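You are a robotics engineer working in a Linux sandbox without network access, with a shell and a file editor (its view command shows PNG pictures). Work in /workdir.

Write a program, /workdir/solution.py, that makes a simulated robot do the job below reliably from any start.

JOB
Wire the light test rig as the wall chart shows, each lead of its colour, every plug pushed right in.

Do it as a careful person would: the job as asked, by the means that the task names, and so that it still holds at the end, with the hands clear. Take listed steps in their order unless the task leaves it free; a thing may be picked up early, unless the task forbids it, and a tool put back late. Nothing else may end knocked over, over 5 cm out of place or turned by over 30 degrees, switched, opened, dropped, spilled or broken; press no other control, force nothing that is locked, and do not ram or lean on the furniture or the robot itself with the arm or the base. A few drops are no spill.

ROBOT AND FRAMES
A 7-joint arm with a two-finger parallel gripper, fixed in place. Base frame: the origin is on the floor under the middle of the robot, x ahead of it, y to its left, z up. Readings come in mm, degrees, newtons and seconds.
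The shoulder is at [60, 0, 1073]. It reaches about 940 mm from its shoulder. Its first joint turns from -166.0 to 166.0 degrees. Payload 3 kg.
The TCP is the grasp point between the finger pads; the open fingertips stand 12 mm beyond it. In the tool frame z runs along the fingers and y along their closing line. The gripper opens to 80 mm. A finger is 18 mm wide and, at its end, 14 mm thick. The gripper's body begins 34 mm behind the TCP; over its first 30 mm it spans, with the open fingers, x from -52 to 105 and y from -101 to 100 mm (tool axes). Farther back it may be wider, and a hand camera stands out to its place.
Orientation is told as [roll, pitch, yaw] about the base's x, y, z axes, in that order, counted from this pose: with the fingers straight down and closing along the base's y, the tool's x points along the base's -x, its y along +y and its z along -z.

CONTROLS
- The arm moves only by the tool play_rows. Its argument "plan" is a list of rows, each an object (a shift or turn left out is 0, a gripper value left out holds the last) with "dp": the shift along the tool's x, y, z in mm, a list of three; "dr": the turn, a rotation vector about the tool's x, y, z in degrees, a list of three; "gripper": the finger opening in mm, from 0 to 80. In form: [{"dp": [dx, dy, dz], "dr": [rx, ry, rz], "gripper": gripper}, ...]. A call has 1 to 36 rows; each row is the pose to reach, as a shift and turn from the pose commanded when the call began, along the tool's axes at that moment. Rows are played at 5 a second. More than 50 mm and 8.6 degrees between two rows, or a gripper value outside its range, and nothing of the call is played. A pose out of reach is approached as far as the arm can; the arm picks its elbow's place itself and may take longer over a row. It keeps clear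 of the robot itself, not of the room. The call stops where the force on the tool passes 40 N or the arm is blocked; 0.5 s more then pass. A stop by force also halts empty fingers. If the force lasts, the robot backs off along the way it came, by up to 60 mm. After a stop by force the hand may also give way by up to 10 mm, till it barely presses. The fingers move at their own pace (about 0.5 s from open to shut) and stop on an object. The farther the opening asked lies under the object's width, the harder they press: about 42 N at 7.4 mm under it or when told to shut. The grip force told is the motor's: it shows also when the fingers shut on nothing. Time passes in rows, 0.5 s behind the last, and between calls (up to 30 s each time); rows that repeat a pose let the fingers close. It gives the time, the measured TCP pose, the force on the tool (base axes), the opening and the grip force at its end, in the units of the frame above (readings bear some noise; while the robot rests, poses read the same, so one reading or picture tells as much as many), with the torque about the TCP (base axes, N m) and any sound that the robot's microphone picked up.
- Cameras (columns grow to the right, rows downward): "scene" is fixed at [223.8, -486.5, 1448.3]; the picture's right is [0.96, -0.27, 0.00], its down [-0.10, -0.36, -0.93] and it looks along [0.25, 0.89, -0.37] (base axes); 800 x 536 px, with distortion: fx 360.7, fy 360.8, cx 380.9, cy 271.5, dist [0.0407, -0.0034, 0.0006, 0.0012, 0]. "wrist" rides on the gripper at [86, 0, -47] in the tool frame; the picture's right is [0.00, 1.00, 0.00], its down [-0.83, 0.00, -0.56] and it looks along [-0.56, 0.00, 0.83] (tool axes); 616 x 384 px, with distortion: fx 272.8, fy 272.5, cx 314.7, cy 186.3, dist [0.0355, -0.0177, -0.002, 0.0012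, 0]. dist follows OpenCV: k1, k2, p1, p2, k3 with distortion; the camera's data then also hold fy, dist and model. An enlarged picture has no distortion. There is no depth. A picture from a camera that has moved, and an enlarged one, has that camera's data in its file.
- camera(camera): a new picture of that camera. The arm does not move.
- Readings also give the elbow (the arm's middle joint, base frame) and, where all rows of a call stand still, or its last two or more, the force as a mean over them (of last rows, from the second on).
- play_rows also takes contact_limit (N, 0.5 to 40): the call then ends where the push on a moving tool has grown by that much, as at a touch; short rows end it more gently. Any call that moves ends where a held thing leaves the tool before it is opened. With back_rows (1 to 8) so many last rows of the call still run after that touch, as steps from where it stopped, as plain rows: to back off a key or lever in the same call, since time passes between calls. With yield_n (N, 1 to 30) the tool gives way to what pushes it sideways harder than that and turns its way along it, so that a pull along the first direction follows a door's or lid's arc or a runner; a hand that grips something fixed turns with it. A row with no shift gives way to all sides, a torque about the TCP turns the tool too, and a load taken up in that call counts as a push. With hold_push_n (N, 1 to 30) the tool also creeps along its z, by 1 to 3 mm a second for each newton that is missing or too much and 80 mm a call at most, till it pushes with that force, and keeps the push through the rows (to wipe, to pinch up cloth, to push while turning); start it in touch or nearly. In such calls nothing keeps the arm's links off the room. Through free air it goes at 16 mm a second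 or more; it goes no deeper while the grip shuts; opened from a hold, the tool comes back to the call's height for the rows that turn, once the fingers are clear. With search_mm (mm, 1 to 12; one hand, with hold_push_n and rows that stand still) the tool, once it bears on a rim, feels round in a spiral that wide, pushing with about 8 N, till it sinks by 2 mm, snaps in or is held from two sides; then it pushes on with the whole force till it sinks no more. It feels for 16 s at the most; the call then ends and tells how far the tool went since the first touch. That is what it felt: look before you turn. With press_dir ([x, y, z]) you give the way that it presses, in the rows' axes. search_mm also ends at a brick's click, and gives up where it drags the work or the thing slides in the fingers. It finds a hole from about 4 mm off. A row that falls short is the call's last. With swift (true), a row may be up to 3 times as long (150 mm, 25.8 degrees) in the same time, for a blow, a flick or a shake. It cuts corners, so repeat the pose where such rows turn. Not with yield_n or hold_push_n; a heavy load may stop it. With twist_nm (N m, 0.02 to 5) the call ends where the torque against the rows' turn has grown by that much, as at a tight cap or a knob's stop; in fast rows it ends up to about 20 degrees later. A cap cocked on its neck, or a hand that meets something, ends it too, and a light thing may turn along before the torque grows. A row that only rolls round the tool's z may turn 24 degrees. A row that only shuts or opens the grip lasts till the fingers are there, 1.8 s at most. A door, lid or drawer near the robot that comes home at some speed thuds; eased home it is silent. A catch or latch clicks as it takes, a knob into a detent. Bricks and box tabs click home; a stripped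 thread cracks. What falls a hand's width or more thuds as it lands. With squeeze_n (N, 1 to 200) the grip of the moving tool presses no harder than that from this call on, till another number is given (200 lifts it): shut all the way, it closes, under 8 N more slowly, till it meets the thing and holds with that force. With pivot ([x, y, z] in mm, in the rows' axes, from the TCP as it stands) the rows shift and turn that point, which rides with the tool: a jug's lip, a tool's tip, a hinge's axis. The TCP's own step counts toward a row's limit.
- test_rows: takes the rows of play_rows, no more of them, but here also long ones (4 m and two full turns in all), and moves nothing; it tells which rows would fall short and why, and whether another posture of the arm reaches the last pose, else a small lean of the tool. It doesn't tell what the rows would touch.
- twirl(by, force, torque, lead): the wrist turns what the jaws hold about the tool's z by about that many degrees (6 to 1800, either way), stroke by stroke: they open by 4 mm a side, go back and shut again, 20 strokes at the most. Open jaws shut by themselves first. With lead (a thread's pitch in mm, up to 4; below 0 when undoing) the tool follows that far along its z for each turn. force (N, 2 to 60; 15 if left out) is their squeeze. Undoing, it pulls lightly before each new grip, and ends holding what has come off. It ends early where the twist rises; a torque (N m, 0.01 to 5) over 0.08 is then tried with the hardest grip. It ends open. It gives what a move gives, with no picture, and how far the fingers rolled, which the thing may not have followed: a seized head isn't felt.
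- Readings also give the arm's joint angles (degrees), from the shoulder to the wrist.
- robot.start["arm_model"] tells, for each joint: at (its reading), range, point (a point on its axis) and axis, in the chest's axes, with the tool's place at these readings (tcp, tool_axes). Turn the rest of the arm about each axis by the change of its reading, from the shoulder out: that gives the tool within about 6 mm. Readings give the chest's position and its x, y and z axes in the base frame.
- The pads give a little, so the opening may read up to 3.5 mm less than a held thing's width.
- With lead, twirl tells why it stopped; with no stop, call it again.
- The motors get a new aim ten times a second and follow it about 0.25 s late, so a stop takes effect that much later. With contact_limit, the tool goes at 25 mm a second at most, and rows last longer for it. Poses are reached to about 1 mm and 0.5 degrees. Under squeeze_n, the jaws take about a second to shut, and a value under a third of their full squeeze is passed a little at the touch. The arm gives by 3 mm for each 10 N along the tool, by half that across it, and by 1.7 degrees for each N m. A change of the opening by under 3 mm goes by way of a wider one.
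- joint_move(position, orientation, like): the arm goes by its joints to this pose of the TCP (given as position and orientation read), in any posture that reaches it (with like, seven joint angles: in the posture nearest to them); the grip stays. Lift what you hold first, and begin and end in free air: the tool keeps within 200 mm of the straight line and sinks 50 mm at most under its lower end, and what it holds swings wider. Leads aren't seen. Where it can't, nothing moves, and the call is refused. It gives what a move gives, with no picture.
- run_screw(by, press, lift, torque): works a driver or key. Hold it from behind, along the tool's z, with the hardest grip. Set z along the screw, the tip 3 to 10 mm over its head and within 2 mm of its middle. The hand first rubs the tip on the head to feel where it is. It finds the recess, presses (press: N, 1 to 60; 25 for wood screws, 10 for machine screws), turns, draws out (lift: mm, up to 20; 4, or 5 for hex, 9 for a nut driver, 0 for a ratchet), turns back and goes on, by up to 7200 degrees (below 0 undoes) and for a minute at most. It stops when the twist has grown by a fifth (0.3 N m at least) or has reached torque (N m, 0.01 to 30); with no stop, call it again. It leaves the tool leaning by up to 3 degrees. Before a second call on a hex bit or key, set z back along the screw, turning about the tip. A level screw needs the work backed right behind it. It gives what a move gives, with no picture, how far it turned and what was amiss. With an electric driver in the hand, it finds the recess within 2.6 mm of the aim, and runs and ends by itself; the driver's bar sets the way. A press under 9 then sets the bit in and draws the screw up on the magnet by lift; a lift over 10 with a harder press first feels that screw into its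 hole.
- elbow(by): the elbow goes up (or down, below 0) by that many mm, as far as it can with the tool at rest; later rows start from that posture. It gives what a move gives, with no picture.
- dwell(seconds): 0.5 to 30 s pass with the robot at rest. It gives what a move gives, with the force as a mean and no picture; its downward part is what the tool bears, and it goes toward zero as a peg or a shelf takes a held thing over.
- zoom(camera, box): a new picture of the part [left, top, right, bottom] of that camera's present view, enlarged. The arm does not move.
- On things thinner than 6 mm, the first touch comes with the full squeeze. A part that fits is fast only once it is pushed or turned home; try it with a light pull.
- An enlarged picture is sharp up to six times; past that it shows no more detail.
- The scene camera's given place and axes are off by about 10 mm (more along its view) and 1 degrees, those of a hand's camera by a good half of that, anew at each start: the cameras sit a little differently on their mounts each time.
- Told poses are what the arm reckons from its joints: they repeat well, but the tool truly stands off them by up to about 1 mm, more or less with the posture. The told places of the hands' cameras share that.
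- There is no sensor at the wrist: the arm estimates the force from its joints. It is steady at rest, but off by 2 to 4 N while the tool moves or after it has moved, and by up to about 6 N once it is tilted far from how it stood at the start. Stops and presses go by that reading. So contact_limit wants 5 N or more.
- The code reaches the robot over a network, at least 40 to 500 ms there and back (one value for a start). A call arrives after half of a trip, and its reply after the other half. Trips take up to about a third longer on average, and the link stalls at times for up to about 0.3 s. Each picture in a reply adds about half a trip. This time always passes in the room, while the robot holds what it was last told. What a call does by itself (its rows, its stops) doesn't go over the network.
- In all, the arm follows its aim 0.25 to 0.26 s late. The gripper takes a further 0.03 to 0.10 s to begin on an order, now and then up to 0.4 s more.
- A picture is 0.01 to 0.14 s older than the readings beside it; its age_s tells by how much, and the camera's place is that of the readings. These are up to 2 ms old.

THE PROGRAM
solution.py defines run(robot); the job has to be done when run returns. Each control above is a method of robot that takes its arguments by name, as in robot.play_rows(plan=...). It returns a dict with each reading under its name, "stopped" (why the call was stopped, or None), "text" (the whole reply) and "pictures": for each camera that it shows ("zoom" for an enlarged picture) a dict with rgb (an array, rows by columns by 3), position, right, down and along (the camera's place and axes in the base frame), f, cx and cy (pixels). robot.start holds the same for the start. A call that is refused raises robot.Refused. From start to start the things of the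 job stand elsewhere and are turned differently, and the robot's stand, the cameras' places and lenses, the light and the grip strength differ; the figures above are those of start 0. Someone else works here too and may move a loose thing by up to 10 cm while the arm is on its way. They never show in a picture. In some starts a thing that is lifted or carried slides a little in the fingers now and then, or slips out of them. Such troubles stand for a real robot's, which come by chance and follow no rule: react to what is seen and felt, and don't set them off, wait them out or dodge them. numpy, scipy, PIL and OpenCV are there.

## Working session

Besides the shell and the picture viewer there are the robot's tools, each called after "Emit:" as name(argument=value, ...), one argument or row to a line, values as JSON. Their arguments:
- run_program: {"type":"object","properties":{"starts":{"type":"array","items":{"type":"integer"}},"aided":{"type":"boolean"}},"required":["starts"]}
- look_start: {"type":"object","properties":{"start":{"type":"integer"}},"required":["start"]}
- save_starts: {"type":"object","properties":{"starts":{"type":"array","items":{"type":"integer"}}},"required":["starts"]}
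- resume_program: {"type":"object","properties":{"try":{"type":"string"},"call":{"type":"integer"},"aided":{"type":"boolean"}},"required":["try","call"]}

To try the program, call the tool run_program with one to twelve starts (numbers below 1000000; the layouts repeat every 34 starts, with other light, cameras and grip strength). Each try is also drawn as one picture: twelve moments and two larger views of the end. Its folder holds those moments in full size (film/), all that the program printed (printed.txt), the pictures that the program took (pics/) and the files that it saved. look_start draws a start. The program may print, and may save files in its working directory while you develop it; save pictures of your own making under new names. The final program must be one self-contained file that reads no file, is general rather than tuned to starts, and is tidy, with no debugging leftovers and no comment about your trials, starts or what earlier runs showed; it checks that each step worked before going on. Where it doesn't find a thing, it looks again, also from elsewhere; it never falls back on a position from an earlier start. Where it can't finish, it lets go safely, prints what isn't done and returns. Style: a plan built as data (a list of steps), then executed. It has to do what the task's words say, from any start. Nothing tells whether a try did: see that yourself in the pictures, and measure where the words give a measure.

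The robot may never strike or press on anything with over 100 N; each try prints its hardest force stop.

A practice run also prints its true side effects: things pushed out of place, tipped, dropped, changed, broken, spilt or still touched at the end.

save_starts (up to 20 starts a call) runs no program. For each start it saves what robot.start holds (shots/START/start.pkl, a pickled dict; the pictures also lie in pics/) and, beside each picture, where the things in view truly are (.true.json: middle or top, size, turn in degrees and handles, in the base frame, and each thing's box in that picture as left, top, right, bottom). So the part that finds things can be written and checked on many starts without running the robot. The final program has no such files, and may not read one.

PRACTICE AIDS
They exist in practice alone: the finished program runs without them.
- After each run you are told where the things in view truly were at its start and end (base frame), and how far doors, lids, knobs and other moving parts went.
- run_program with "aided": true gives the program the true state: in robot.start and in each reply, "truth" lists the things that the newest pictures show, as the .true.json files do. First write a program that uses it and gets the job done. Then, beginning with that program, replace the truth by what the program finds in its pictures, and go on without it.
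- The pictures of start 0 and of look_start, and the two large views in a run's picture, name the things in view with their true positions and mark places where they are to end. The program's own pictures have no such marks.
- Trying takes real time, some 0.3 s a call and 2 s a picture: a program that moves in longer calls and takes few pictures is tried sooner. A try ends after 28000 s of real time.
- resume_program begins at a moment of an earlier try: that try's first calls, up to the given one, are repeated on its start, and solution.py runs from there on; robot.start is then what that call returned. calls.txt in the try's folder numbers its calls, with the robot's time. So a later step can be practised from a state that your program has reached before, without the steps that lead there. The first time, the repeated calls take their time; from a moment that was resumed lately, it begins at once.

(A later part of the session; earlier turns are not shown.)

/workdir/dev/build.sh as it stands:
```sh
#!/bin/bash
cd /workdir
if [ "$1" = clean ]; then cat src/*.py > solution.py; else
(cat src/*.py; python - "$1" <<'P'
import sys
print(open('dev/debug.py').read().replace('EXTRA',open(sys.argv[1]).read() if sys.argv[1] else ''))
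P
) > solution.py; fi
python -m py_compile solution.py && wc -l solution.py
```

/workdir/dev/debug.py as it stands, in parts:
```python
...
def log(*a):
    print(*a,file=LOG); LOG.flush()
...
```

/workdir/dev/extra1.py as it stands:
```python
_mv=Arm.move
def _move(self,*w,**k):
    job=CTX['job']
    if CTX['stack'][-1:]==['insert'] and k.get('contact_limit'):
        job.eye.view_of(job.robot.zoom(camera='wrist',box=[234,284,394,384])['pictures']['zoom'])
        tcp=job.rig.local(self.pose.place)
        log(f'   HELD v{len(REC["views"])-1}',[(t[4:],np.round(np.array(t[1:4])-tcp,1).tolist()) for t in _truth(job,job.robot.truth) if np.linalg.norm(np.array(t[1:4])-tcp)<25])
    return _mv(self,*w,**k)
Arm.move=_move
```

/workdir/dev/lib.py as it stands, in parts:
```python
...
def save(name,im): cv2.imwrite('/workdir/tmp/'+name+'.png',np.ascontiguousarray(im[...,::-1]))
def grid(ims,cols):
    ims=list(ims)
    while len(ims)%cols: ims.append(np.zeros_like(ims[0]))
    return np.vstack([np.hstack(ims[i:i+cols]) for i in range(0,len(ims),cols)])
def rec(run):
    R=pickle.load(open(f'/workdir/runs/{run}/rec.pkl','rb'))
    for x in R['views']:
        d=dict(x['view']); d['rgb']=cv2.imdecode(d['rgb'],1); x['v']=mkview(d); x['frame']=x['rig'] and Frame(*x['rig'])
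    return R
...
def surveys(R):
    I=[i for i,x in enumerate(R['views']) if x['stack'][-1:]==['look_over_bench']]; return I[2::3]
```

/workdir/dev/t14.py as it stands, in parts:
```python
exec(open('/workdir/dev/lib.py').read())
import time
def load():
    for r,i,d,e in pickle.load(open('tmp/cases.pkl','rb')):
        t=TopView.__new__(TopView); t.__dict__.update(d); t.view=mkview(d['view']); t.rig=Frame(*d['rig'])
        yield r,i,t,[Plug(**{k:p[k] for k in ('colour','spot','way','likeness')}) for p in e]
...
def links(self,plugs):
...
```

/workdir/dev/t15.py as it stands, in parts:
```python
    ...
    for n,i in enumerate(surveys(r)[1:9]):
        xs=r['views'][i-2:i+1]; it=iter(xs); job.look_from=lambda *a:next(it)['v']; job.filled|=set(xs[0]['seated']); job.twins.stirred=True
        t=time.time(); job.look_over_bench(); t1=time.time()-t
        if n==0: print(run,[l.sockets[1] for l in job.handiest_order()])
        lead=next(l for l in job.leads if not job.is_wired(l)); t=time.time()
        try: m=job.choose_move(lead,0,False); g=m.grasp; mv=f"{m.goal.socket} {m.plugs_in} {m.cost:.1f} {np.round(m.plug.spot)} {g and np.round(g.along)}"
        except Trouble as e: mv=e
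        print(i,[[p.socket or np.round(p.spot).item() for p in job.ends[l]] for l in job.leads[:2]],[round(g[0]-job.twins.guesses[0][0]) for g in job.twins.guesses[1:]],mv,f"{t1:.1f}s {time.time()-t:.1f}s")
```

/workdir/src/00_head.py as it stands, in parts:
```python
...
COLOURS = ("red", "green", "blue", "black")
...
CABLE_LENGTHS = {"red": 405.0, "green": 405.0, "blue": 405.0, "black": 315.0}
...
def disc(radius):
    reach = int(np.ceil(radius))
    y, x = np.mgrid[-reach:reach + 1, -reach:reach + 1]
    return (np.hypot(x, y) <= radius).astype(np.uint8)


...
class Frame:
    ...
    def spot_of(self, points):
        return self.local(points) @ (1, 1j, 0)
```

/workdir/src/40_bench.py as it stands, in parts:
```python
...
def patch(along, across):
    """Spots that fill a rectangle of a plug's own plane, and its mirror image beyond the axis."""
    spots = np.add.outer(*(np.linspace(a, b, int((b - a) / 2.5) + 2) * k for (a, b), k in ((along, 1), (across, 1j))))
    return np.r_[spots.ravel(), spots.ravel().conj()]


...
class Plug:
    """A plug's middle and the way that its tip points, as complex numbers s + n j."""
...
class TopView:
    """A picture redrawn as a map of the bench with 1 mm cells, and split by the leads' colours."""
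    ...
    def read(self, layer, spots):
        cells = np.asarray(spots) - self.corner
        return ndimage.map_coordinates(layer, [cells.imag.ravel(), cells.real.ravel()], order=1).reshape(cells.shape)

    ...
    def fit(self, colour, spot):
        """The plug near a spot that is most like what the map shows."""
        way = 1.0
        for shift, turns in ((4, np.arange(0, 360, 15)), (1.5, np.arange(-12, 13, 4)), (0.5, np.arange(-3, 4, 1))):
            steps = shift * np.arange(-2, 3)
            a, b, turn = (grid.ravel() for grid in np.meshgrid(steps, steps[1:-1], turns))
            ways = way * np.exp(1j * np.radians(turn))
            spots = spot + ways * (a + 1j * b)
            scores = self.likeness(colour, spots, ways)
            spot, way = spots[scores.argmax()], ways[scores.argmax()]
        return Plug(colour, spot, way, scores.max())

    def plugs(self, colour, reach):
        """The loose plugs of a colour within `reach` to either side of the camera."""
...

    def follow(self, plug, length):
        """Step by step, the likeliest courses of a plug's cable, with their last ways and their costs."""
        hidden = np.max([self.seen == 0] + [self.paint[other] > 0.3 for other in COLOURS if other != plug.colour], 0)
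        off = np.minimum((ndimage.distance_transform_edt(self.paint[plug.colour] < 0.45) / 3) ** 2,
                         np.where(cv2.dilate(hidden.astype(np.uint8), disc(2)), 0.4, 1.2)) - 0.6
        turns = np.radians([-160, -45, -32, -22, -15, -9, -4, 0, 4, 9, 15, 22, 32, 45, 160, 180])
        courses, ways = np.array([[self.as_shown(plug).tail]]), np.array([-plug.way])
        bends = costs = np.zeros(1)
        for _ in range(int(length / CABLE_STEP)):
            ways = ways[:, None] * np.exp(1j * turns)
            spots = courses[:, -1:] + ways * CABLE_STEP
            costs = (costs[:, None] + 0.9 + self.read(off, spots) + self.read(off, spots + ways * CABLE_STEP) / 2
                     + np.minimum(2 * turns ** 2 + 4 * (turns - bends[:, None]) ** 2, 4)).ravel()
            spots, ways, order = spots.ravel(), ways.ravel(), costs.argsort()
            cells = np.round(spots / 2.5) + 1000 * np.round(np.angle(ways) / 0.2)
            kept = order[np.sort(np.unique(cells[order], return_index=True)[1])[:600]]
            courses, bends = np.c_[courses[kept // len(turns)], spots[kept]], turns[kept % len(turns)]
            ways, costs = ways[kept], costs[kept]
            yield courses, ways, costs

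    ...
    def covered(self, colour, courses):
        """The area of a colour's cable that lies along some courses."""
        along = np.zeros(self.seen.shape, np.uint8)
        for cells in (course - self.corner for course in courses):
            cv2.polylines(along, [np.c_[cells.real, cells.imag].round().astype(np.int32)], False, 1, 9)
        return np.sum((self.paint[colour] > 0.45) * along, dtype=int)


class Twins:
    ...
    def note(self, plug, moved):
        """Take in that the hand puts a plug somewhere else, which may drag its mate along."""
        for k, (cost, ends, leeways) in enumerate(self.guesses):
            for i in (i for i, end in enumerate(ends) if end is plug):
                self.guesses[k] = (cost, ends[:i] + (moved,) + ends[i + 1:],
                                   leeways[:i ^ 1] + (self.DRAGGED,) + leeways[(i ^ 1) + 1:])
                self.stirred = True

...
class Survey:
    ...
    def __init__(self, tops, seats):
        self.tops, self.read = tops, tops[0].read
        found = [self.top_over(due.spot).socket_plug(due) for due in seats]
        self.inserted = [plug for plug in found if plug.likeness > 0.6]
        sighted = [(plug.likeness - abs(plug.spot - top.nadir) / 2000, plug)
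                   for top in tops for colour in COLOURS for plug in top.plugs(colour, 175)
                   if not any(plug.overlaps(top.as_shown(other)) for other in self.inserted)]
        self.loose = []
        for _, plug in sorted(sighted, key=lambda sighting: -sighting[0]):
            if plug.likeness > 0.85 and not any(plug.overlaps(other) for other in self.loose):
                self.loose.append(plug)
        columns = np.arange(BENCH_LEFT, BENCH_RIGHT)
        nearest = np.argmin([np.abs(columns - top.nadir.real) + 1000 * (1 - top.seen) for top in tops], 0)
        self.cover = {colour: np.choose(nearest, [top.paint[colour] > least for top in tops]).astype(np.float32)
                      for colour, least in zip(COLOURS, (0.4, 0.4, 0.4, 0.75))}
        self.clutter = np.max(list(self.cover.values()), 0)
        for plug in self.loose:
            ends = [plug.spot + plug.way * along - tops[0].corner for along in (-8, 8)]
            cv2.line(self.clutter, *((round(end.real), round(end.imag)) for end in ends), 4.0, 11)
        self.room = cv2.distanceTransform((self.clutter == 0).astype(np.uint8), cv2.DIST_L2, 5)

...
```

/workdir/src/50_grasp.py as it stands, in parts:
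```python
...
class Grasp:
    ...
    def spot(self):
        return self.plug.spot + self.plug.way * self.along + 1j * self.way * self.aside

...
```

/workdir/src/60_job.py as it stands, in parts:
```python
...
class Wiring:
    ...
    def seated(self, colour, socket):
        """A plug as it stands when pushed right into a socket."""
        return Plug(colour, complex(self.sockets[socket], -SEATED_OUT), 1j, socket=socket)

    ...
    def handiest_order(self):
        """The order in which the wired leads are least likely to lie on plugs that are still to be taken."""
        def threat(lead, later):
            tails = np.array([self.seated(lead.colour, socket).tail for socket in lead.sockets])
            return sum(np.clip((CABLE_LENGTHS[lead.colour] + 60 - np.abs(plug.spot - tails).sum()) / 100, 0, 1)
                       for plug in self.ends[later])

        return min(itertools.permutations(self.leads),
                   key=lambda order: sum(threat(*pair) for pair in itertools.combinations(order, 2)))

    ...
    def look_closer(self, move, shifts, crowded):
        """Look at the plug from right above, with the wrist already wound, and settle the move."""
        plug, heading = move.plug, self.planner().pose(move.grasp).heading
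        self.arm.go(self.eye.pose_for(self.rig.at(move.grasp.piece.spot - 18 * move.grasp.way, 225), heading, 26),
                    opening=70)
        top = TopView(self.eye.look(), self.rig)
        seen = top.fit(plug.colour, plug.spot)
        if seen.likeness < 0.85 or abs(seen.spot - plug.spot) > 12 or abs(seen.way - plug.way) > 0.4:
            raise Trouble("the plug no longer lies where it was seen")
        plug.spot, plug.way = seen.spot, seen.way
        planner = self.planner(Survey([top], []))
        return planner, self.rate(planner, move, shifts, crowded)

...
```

```bash
cd /workdir && python - <<'E'
p='src/60_job.py'; s=open(p).read()
a=s.index("            tails = np.array([self.seated(lead"); b=s.index("        return min(itertools.permutations(self.leads)")
s=s[:a]+'''            left, right = (self.seated(lead.colour, socket).tail for socket in lead.sockets)
            span = abs(right - left)
            spots = np.array([plug.spot for plug in self.ends[later]], complex) - (left + right) / 2
            bight = np.hypot(spots.real / (span / 2 + 15), spots.imag / (0.42 * np.sqrt(CABLE_LENGTHS[lead.colour] ** 2 - span ** 2)))
            return np.clip(1 - np.abs(spots) * (1 - 1 / bight) / 70, 0, 1).sum()

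'''+s[b:]
open(p,'w').write(s)
p='dev/t15.py'; s=open(p).read()
s=s.replace("job.twins.stirred=True\n","""job.twins.stirred=True
        if n:
            import re
            L=open(f'runs/{run}/log.txt').read(); m=re.search(rf"v{i0+1} MOVE (\\w+ \\w+) (\\w+) .*?k\\((-?\\d+),(-?\\d+)\\)",L)
            if m:
                p=min([p for l in job.leads[:2] for p in job.ends[l]],key=lambda p:abs(p.spot-complex(int(m[3]),int(m[4]))))
                job.twins.note(p,job.seated('black',m[1]) if m[2]=='PLUG' else None)
        i0=i
""")
open(p,'w').write(s)
E
python dev/t15.py 009_start7 009_start1 009_start0 | cut -c1-130; dev/build.sh dev/extra1.py
```

```text
009_start7 ['dimmer IN', 'splitter IN', 'green IN', 'red IN', 'blue IN']
13 [[(-366-190j), (-314-191j)], [(-236-233j), (-277-264j)]] [21, 26] dimmer IN False 2.0 (-366-190j) 14 1.0s 0.8s
17 [[(-357-254j), (-306-205j)], [(-269-219j), (-278-263j)]] [10, 34] dimmer IN True 0.0 (-357-254j) -6.0 1.0s 0.4s
22 [['dimmer IN', (-321-180j)], [(-246-250j), (-278-263j)]] [13, 20] supply OUT True 0.0 (-321-180j) -6.0 1.1s 0.0s
26 [['dimmer IN', (-266-161j)], [(-226-202j), (-281-268j)]] [17, 19] supply OUT False 2.7 (-266-161j) 14 1.0s 0.1s
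31 [[(-229-204j), 'supply OUT'], ['dimmer IN', (-269-160j)]] [26, 28] dimmer IN False 0.0 (-256-12j) -6.0 1.1s 0.0s
36 [[(-228-204j), 'supply OUT'], ['dimmer IN', 'splitter IN']] [48, 53] dimmer IN False 0.0 (-256-12j) -6.0 1.0s 0.0s
41 [['dimmer OUT', 'supply OUT'], ['dimmer IN', 'splitter IN']] [42, 47] dimmer OUT False 0.0 (-204-14j) -6.0 1.0s 0.0s
46 [['dimmer OUT', 'supply OUT'], ['dimmer IN', 'splitter IN']] [34, 40] dimmer OUT False 0.0 (-204-14j) -6.0 1.0s 0.0s
009_start1 ['splitter IN', 'dimmer IN', 'red IN', 'green IN', 'blue IN']
13 [[(-295-241j), (-346-243j)], [(-241-131j), (-195-155j)]] [49, 57] dimmer IN True 0.0 (-346-243j) -6.0 1.0s 0.4s
18 [[(-275-243j), 'dimmer IN'], [(-240-132j), (-194-156j)]] [40, 54] supply OUT True 0.0 (-275-243j) -6.0 1.0s 0.0s
23 [['supply OUT', 'dimmer IN'], [(-244-137j), (-195-155j)]] [93, 105] splitter IN True 0.3 (-244-137j) -6.0 1.0s 0.4s
27 [['supply OUT', (-193-223j)], [(-230-199j), (-216-178j)]] [7, 8] dimmer IN False 1.6 (-193-223j) 0 1.0s 0.1s
31 [['supply OUT', (-256-176j)], [(-207-119j), (-300-26j)]] [2, 4] dimmer IN True 0.0 (-256-176j) -6.0 1.0s 0.0s
36 [['supply OUT', (-268-162j)], ['dimmer OUT', (-300-24j)]] [8, 10] dimmer IN False 3.1 (-268-162j) (-39-0j) 1.0s 0.1s
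39 [['supply OUT', (-267-162j)], ['dimmer OUT', (-299-26j)]] [12, 19] dimmer IN False 3.1 (-267-162j) (-39-0j) 1.0s 0.1s
42 [['supply OUT', (-268-163j)], ['dimmer OUT', (-299-26j)]] [9, 32] dimmer IN False 2.5 (-268-163j) 14 1.0s 0.1s
009_start0 ['dimmer IN', 'splitter IN', 'red IN', 'green IN', 'blue IN']
13 [[(-350-191j), (-299-199j)], [(-91-259j), (-140-275j)]] [51, 71] dimmer IN True 0.0 (-350-191j) -6.0 0.9s 0.4s
18 [['dimmer IN', (-295-209j)], [(-91-259j), (-140-275j)]] [25, 27] supply OUT True 0.0 (-295-209j) -6.0 1.0s 0.0s
23 [['dimmer IN', 'supply OUT'], [(-90-259j), (-140-275j)]] [80, 88] splitter IN True 0.0 (-140-275j) -6.0 1.0s 0.4s
28 [['dimmer IN', 'supply OUT'], [(-76-247j), 'splitter IN']] [92, 105] dimmer OUT True 0.0 (-76-247j) -6.0 1.0s 0.0s
33 [['dimmer IN', 'supply OUT'], ['dimmer OUT', 'splitter IN']] [114, 118] red IN False 1.6 (-92-186j) 0 1.0s 0.6s
37 [['dimmer IN', 'supply OUT'], ['dimmer OUT', 'splitter IN']] [124, 136] splitter C True 0.0 (4-163j) -6.0 1.0s 0.4s
42 [['dimmer IN', 'supply OUT'], ['dimmer OUT', 'splitter IN']] [126, 147] red IN True 0.7 (-41-170j) -6.0 1.0s 0.0s
47 [['dimmer IN', 'supply OUT'], ['dimmer OUT', 'splitter IN']] [127, 142] green IN False 1.6 (127-131j) 0 1.0s 0.9s
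1219 solution.py
```

```bash
cd /workdir && cat > dev/t16.py <<'E'
exec(open('/workdir/dev/lib.py').read())
out=[]
for run in sys.argv[1:]:
    R=rec(run); seen=set()
    for i in surveys(R)[1:24]:
        xs=R['views'][i-2:i+1]; rig=xs[0]['frame']; tops=[TopView(x['v'],rig) for x in xs]
        T=[(t['name'].split()[0],rig.spot_of(t['centre'])) for x in xs for t in x['truth'] if 'plug' in t['name'] and t['centre'][2]<770]
        for top in tops:
            for c in COLOURS:
                for p in top.plugs(c,175):
                    key=(c,round(p.spot.real/6),round(p.spot.imag/6))
                    if p.likeness<0.75 or key in seen: continue
                    seen.add(key); true=any(k==c and abs(s-p.spot)<8 for k,s in T)
                    body=top.read(top.paint[c],p.spot+p.way*patch((-11,11),(0.5,5.5)))
                    out.append((true,c,p.likeness,(body>0.35).mean(),run,i,np.round(p.spot)))
print(len(out))
for o in sorted(out,key=lambda o:o[2]):
    if (not o[0] and (o[2]>0.9 or o[3]>0.9)) or (o[0] and (o[2]<1.15 or o[3]<0.95)): print(o[0],o[1],f"{o[2]:.2f} {o[3]:.2f}",*o[4:])
E
python dev/t16.py 008_start1 008_start4 009_start0 009_start1 009_start4 009_start7
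sed -i "s/for a in sys.argv\[1:\]: k,v.*//" dev/t14.py; cat > dev/t17.py <<'E'
exec(open('/workdir/dev/t14.py').read().split('P=dict')[0])
ims=[]
for run,i,top,e in load():
    L=top.links(e); out=[]
    for a,b,c,d in((0,1,2,3),(0,2,1,3),(0,3,1,2)):
        x,y=L[frozenset((e[a],e[b]))],L[frozenset((e[c],e[d]))]
        out.append((x[0],y[0],top.covered('black',[x[1],y[1]])))
    m=max(o[2] for o in out); tot=[min(o[0],20)+min(o[1],20)+(m-o[2])/50 for o in out]
    if min(tot[1:])-tot[0]<9: print(run,i,*[f"{a:.0f}+{b:.0f}+{(m-c)/50:.0f}" for a,b,c in out],f" margin {min(tot[1:])-tot[0]:.0f}")
E
python dev/t17.py
```

```text
343
True blue 0.82 1.00 009_start0 81 (117-124j)
True black 0.86 1.00 009_start1 18 (-244-124j)
True black 0.86 0.91 009_start1 18 (-236-125j)
False black 0.90 0.68 009_start1 42 (-284-126j)
False black 0.90 0.70 009_start1 92 (-318-141j)
False black 0.91 0.46 009_start0 33 (-196-3j)
False black 0.91 0.47 009_start0 18 (-254-3j)
False black 0.91 0.59 009_start1 31 (-294-116j)
False black 0.91 0.40 009_start1 42 (-343-1j)
False black 0.91 0.68 009_start1 42 (-288-133j)
False black 0.91 0.64 008_start1 23 (-254-17j)
False black 0.92 0.62 009_start0 28 (-118-17j)
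False black 0.92 0.56 009_start1 45 (-350-5j)
False black 0.92 0.56 009_start0 23 (-107-197j)
False black 0.92 0.65 009_start1 27 (-193-223j)
False black 0.92 0.70 009_start0 28 (-143-13j)
False black 0.92 0.68 009_start1 31 (-197-133j)
False black 0.93 0.72 009_start1 27 (-210-207j)
False green 0.93 0.60 009_start0 52 (188-33j)
False black 0.93 0.81 009_start1 18 (-252-134j)
False black 0.93 0.66 009_start0 28 (-347-17j)
True black 0.94 0.91 009_start1 51 (-270-155j)
False black 0.94 0.49 009_start7 41 (-113-34j)
False red 0.94 0.80 008_start4 43 (100-32j)
False black 0.94 0.70 009_start1 96 (-296-42j)
False black 0.94 0.69 009_start0 33 (-142-17j)
False black 0.94 0.64 009_start0 37 (-347-10j)
False green 0.94 0.68 008_start1 48 (187-33j)
False black 0.94 0.54 009_start7 36 (-113-33j)
False black 0.94 0.78 009_start7 13 (-284-250j)
True blue 0.95 1.00 009_start0 81 (116-121j)
False black 0.95 0.57 009_start0 33 (-111-67j)
False green 0.95 0.75 009_start0 56 (189-33j)
False black 0.95 0.74 009_start7 13 (-362-148j)
False black 0.95 0.74 009_start4 23 (-127-193j)
False black 0.95 0.59 009_start7 13 (-362-134j)
False black 0.96 0.74 009_start4 18 (-175-193j)
False black 0.96 0.60 009_start1 42 (-304-87j)
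False black 0.97 0.78 008_start4 13 (-130-191j)
False black 0.97 0.81 008_start4 18 (-249-247j)
False black 0.97 0.75 009_start7 17 (-343-264j)
False black 0.97 0.78 009_start4 13 (-258-243j)
False black 0.97 0.74 008_start4 23 (-131-188j)
False black 0.97 0.79 009_start1 101 (-289-38j)
False black 0.98 0.75 009_start0 18 (-110-179j)
False black 0.98 0.84 009_start4 28 (-118-198j)
False black 0.98 0.64 009_start0 37 (-256-17j)
False black 0.99 0.71 009_start1 31 (-303-41j)
False black 0.99 0.78 009_start1 13 (-232-118j)
False black 0.99 0.65 009_start0 23 (-255-17j)
False black 0.99 0.64 009_start7 55 (-261-14j)
False black 0.99 0.72 009_start4 13 (-133-191j)
False black 0.99 0.79 008_start4 13 (-182-190j)
False black 0.99 0.75 009_start7 13 (-368-176j)
False black 0.99 0.76 009_start4 18 (-248-245j)
False black 1.00 0.72 009_start1 39 (-303-42j)
False black 1.00 0.82 008_start1 13 (-187-143j)
False red 1.00 0.69 009_start1 59 (7-33j)
False black 1.00 0.65 009_start0 13 (-112-170j)
False black 1.00 0.76 008_start4 13 (-258-243j)
False black 1.01 0.81 009_start0 13 (-144-261j)
False black 1.01 0.79 008_start1 13 (-346-229j)
False black 1.01 0.78 009_start4 13 (-182-190j)
False black 1.01 0.79 009_start1 18 (-270-229j)
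False black 1.01 0.79 008_start1 13 (-294-226j)
False black 1.01 0.80 009_start1 96 (-281-195j)
True black 1.01 0.93 009_start1 42 (-273-160j)
False black 1.01 0.74 009_start1 13 (-293-226j)
False black 1.01 0.75 009_start1 13 (-188-141j)
False black 1.01 0.76 009_start0 13 (-95-244j)
False green 1.02 0.66 008_start4 48 (187-34j)
False black 1.02 0.75 009_start1 13 (-345-228j)
False black 1.03 0.84 009_start7 70 (-254-10j)
False black 1.03 0.80 009_start0 18 (-281-205j)
False black 1.03 0.76 008_start4 23 (-181-195j)
False black 1.04 0.80 008_start1 13 (-235-116j)
False black 1.04 0.76 009_start0 18 (-146-261j)
False green 1.04 0.81 009_start4 48 (186-35j)
False black 1.04 0.76 008_start1 18 (-225-104j)
False black 1.04 0.91 008_start1 18 (-237-112j)
False black 1.04 0.78 008_start4 13 (-183-190j)
True black 1.05 0.97 008_start1 33 (-93-117j)
False black 1.05 0.82 009_start1 48 (-300-38j)
False black 1.06 0.88 009_start7 51 (-193-10j)
False black 1.06 0.84 008_start1 18 (-270-231j)
False black 1.06 0.79 009_start7 41 (-253-9j)
False black 1.07 0.72 009_start7 65 (-259-13j)
False black 1.07 0.86 008_start1 28 (-115-66j)
True black 1.07 0.99 009_start7 26 (-267-162j)
False black 1.07 0.74 009_start7 41 (-200-7j)
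True black 1.07 0.94 008_start1 23 (-251-143j)
False black 1.09 0.68 008_start1 28 (-112-39j)
False red 1.12 0.76 008_start1 38 (7-33j)
True black 1.12 1.00 009_start7 26 (-266-161j)
False black 1.12 0.88 008_start1 28 (-202-173j)
True black 1.13 0.97 008_start1 33 (-83-126j)
True black 1.14 0.95 008_start1 23 (-248-143j)
True black 1.15 1.00 009_start1 36 (-268-162j)
True black 1.20 0.94 009_start1 104 (-285-21j)
True black 1.22 0.85 009_start1 27 (-230-199j)
True red 1.30 0.93 009_start0 28 (-91-186j)
008_start1 33 4+3+0 12+13+1 6+7+1  margin 7
008_start4 18 2+3+0 9+8+0 5+6+1  margin 7
009_start0 18 2+2+0 4+4+1 2+4+0  margin 2
009_start1 27 72+3+1 3+67+0 4+66+1  margin -1
009_start1 31 26+3+0 20+7+8 9+14+8  margin 9
009_start1 36 28+3+6 21+4+1 2+17+0  margin -10
009_start4 18 3+3+0 9+8+0 5+7+1  margin 8
009_start7 13 3+2+7 9+9+0 5+9+6  margin 5
009_start7 17 11+3+7 20+8+0 15+8+8  margin 8
009_start7 22 5+2+0 6+8+1 8+10+0  margin 9
009_start7 31 4+3+0 8+7+0 12+11+7  margin 7
009_start7 41 12+7+4 6+12+0 10+6+2  margin -5
```

```bash
cd /workdir && python - <<'E'
p='src/40_bench.py'; s=open(p).read()
s=s.replace('''        return Plug(colour, spot, way, scores.max())
''','''        body = spot + way * patch((-11, 11), (0.5, 5.5))
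        solid = np.mean(np.max([self.read(paint, body) for paint in self.paint.values()], 0) > 0.35)
        return Plug(colour, spot, way, scores.max() - 2 * (1 - solid))
''')
s=s.replace('''    def follow(self, plug, length):
        """Step by step, the likeliest courses of a plug's cable, with their last ways and their costs."""
        hidden = np.max([self.seen == 0] + [self.paint[other] > 0.3 for other in COLOURS if other != plug.colour], 0)
        off = np.minimum((ndimage.distance_transform_edt(self.paint[plug.colour] < 0.45) / 3) ** 2,
                         np.where(cv2.dilate(hidden.astype(np.uint8), disc(2)), 0.4, 1.2)) - 0.6
''','''    def cable(self, colour):
        """Masks of the thin lines of a colour, and of what may hide such lines."""
        drawn = (self.paint[colour] > 0.45).astype(np.uint8)
        hidden = np.max([self.seen == 0, cv2.morphologyEx(drawn, cv2.MORPH_OPEN, disc(5))]
                        + [self.paint[other] > 0.3 for other in COLOURS if other != colour], 0)
        hidden = cv2.dilate(hidden.astype(np.uint8), disc(2)) > 0
        return (drawn > 0) & ~hidden, hidden

    def follow(self, plug, length):
        """Step by step, the likeliest courses of a plug's cable, with their last ways and their costs."""
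        drawn, hidden = self.cable(plug.colour)
        off = np.minimum((ndimage.distance_transform_edt(~drawn) / 3) ** 2, np.where(hidden, 0.4, 1.2)) - 0.6
''')
s=s.replace("np.sum((self.paint[colour] > 0.45) * along, dtype=int)","np.sum(self.cable(colour)[0] * along, dtype=int)").replace("if plug.likeness > 0.85 and","if plug.likeness > 0.8 and")
open(p,'w').write(s)
p='src/60_job.py'; s=open(p).read()
s=s.replace("seen.likeness < 0.85","seen.likeness < 0.7")
open(p,'w').write(s)
E
cat >> dev/t17.py <<'E'
    if (run,i) in (('009_start1',31),('009_start1',36),('009_start7',41),('009_start7',17)):
        im=np.repeat((top.paint['black'][:,:370]*160).astype(np.uint8)[...,None],3,2); im=cv2.resize(im,None,fx=1.25,fy=1.25)
        for (a,b),col in zip(((0,1),(2,3)),((255,0,0),(0,255,0))):
            c=(L[frozenset((e[a],e[b]))][1]-top.corner)*1.25; cv2.polylines(im,[np.c_[c.real,c.imag].round().astype(np.int32)],False,col,1)
        ims.append(im[::-1])
save('a',grid(ims,4))
E
python dev/t17.py
```

```text
008_start1 18 16+5+2 21+22+0 6+30+2  margin 6
008_start1 28 9+8+0 34+52+15 10+12+1  margin 6
008_start1 33 4+3+0 13+13+1 6+7+1  margin 7
008_start4 18 3+3+0 9+9+0 6+8+1  margin 8
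009_start0 18 2+6+0 4+8+0 6+4+0  margin 1
009_start1 18 15+4+3 19+22+0 7+29+4  margin 9
009_start1 27 78+3+0 7+70+2 7+70+3  margin 6
009_start1 36 28+4+5 24+6+0 6+21+4  margin -2
009_start4 18 3+3+0 9+8+0 5+7+1  margin 8
009_start7 31 4+6+0 8+10+0 13+11+5  margin 7
009_start7 41 16+12+0 11+15+0 15+12+1  margin -1
```

View /workdir/tmp/a.png

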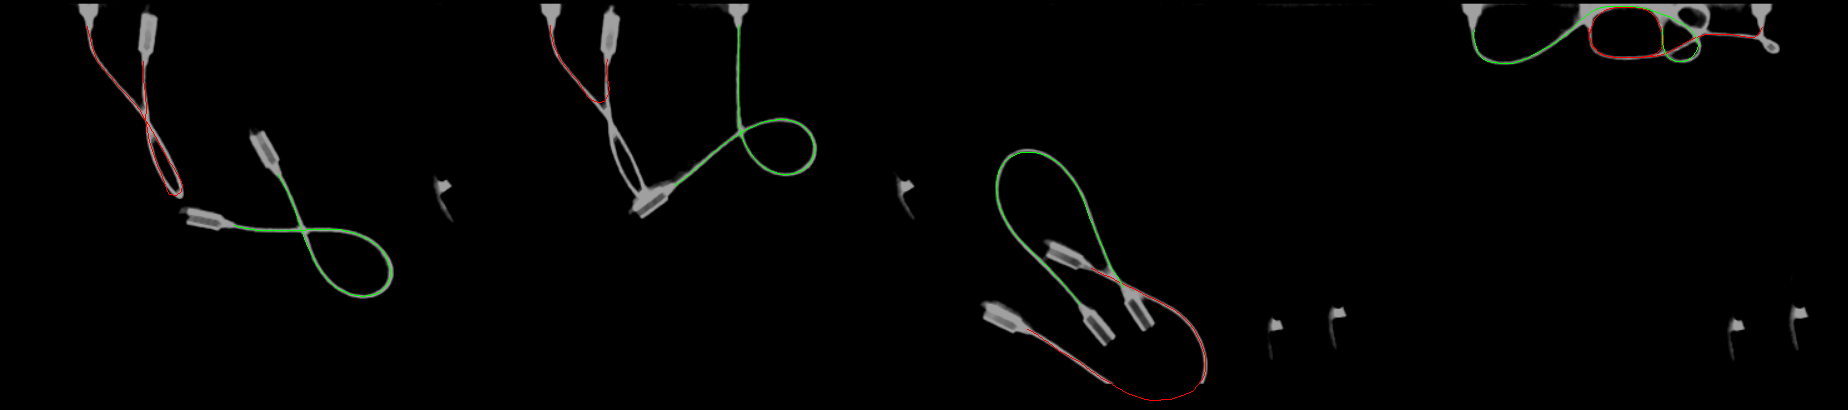

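```bash
cd /workdir && python dev/t15.py 009_start1 | cut -c1-130; dev/build.sh dev/extra1.py
```

```text
009_start1 ['splitter IN', 'dimmer IN', 'red IN', 'green IN', 'blue IN']
13 [[(-295-241j), (-346-243j)], [(-241-131j), (-195-155j)]] [54, 68] dimmer IN True 0.0 (-346-243j) -6.0 1.0s 0.4s
18 [[(-275-243j), 'dimmer IN'], [(-240-132j), (-194-156j)]] [30, 38] supply OUT True 0.0 (-275-243j) -6.0 0.9s 0.0s
23 [['supply OUT', 'dimmer IN'], [(-244-137j), (-195-155j)]] [62, 89] splitter IN True 0.3 (-244-137j) -6.0 0.9s 0.4s
27 [['supply OUT'], [(-230-199j), (-216-178j)]] [28, 28] a plug is not to be seen 0.7s 0.0s
31 [['supply OUT', (-300-26j)], [(-256-176j), (-207-119j)]] [38, 42] dimmer IN False 3.5 (-300-26j) (-68-8j) 0.9s 0.1s
36 [['supply OUT', (-300-24j)], [(-268-162j), 'dimmer OUT']] [18, 37] dimmer IN False 3.6 (-300-24j) (-78-9j) 0.9s 0.1s
39 [['supply OUT', (-299-26j)], [(-267-162j), 'dimmer OUT']] [16, 32] dimmer IN False 3.5 (-299-26j) (-68-6j) 0.9s 0.1s
42 [['supply OUT', (-299-26j)], [(-268-163j), 'dimmer OUT']] [23, 31] dimmer IN False 3.7 (-299-26j) (-85-19j) 0.9s 0.1s
1228 solution.py
```

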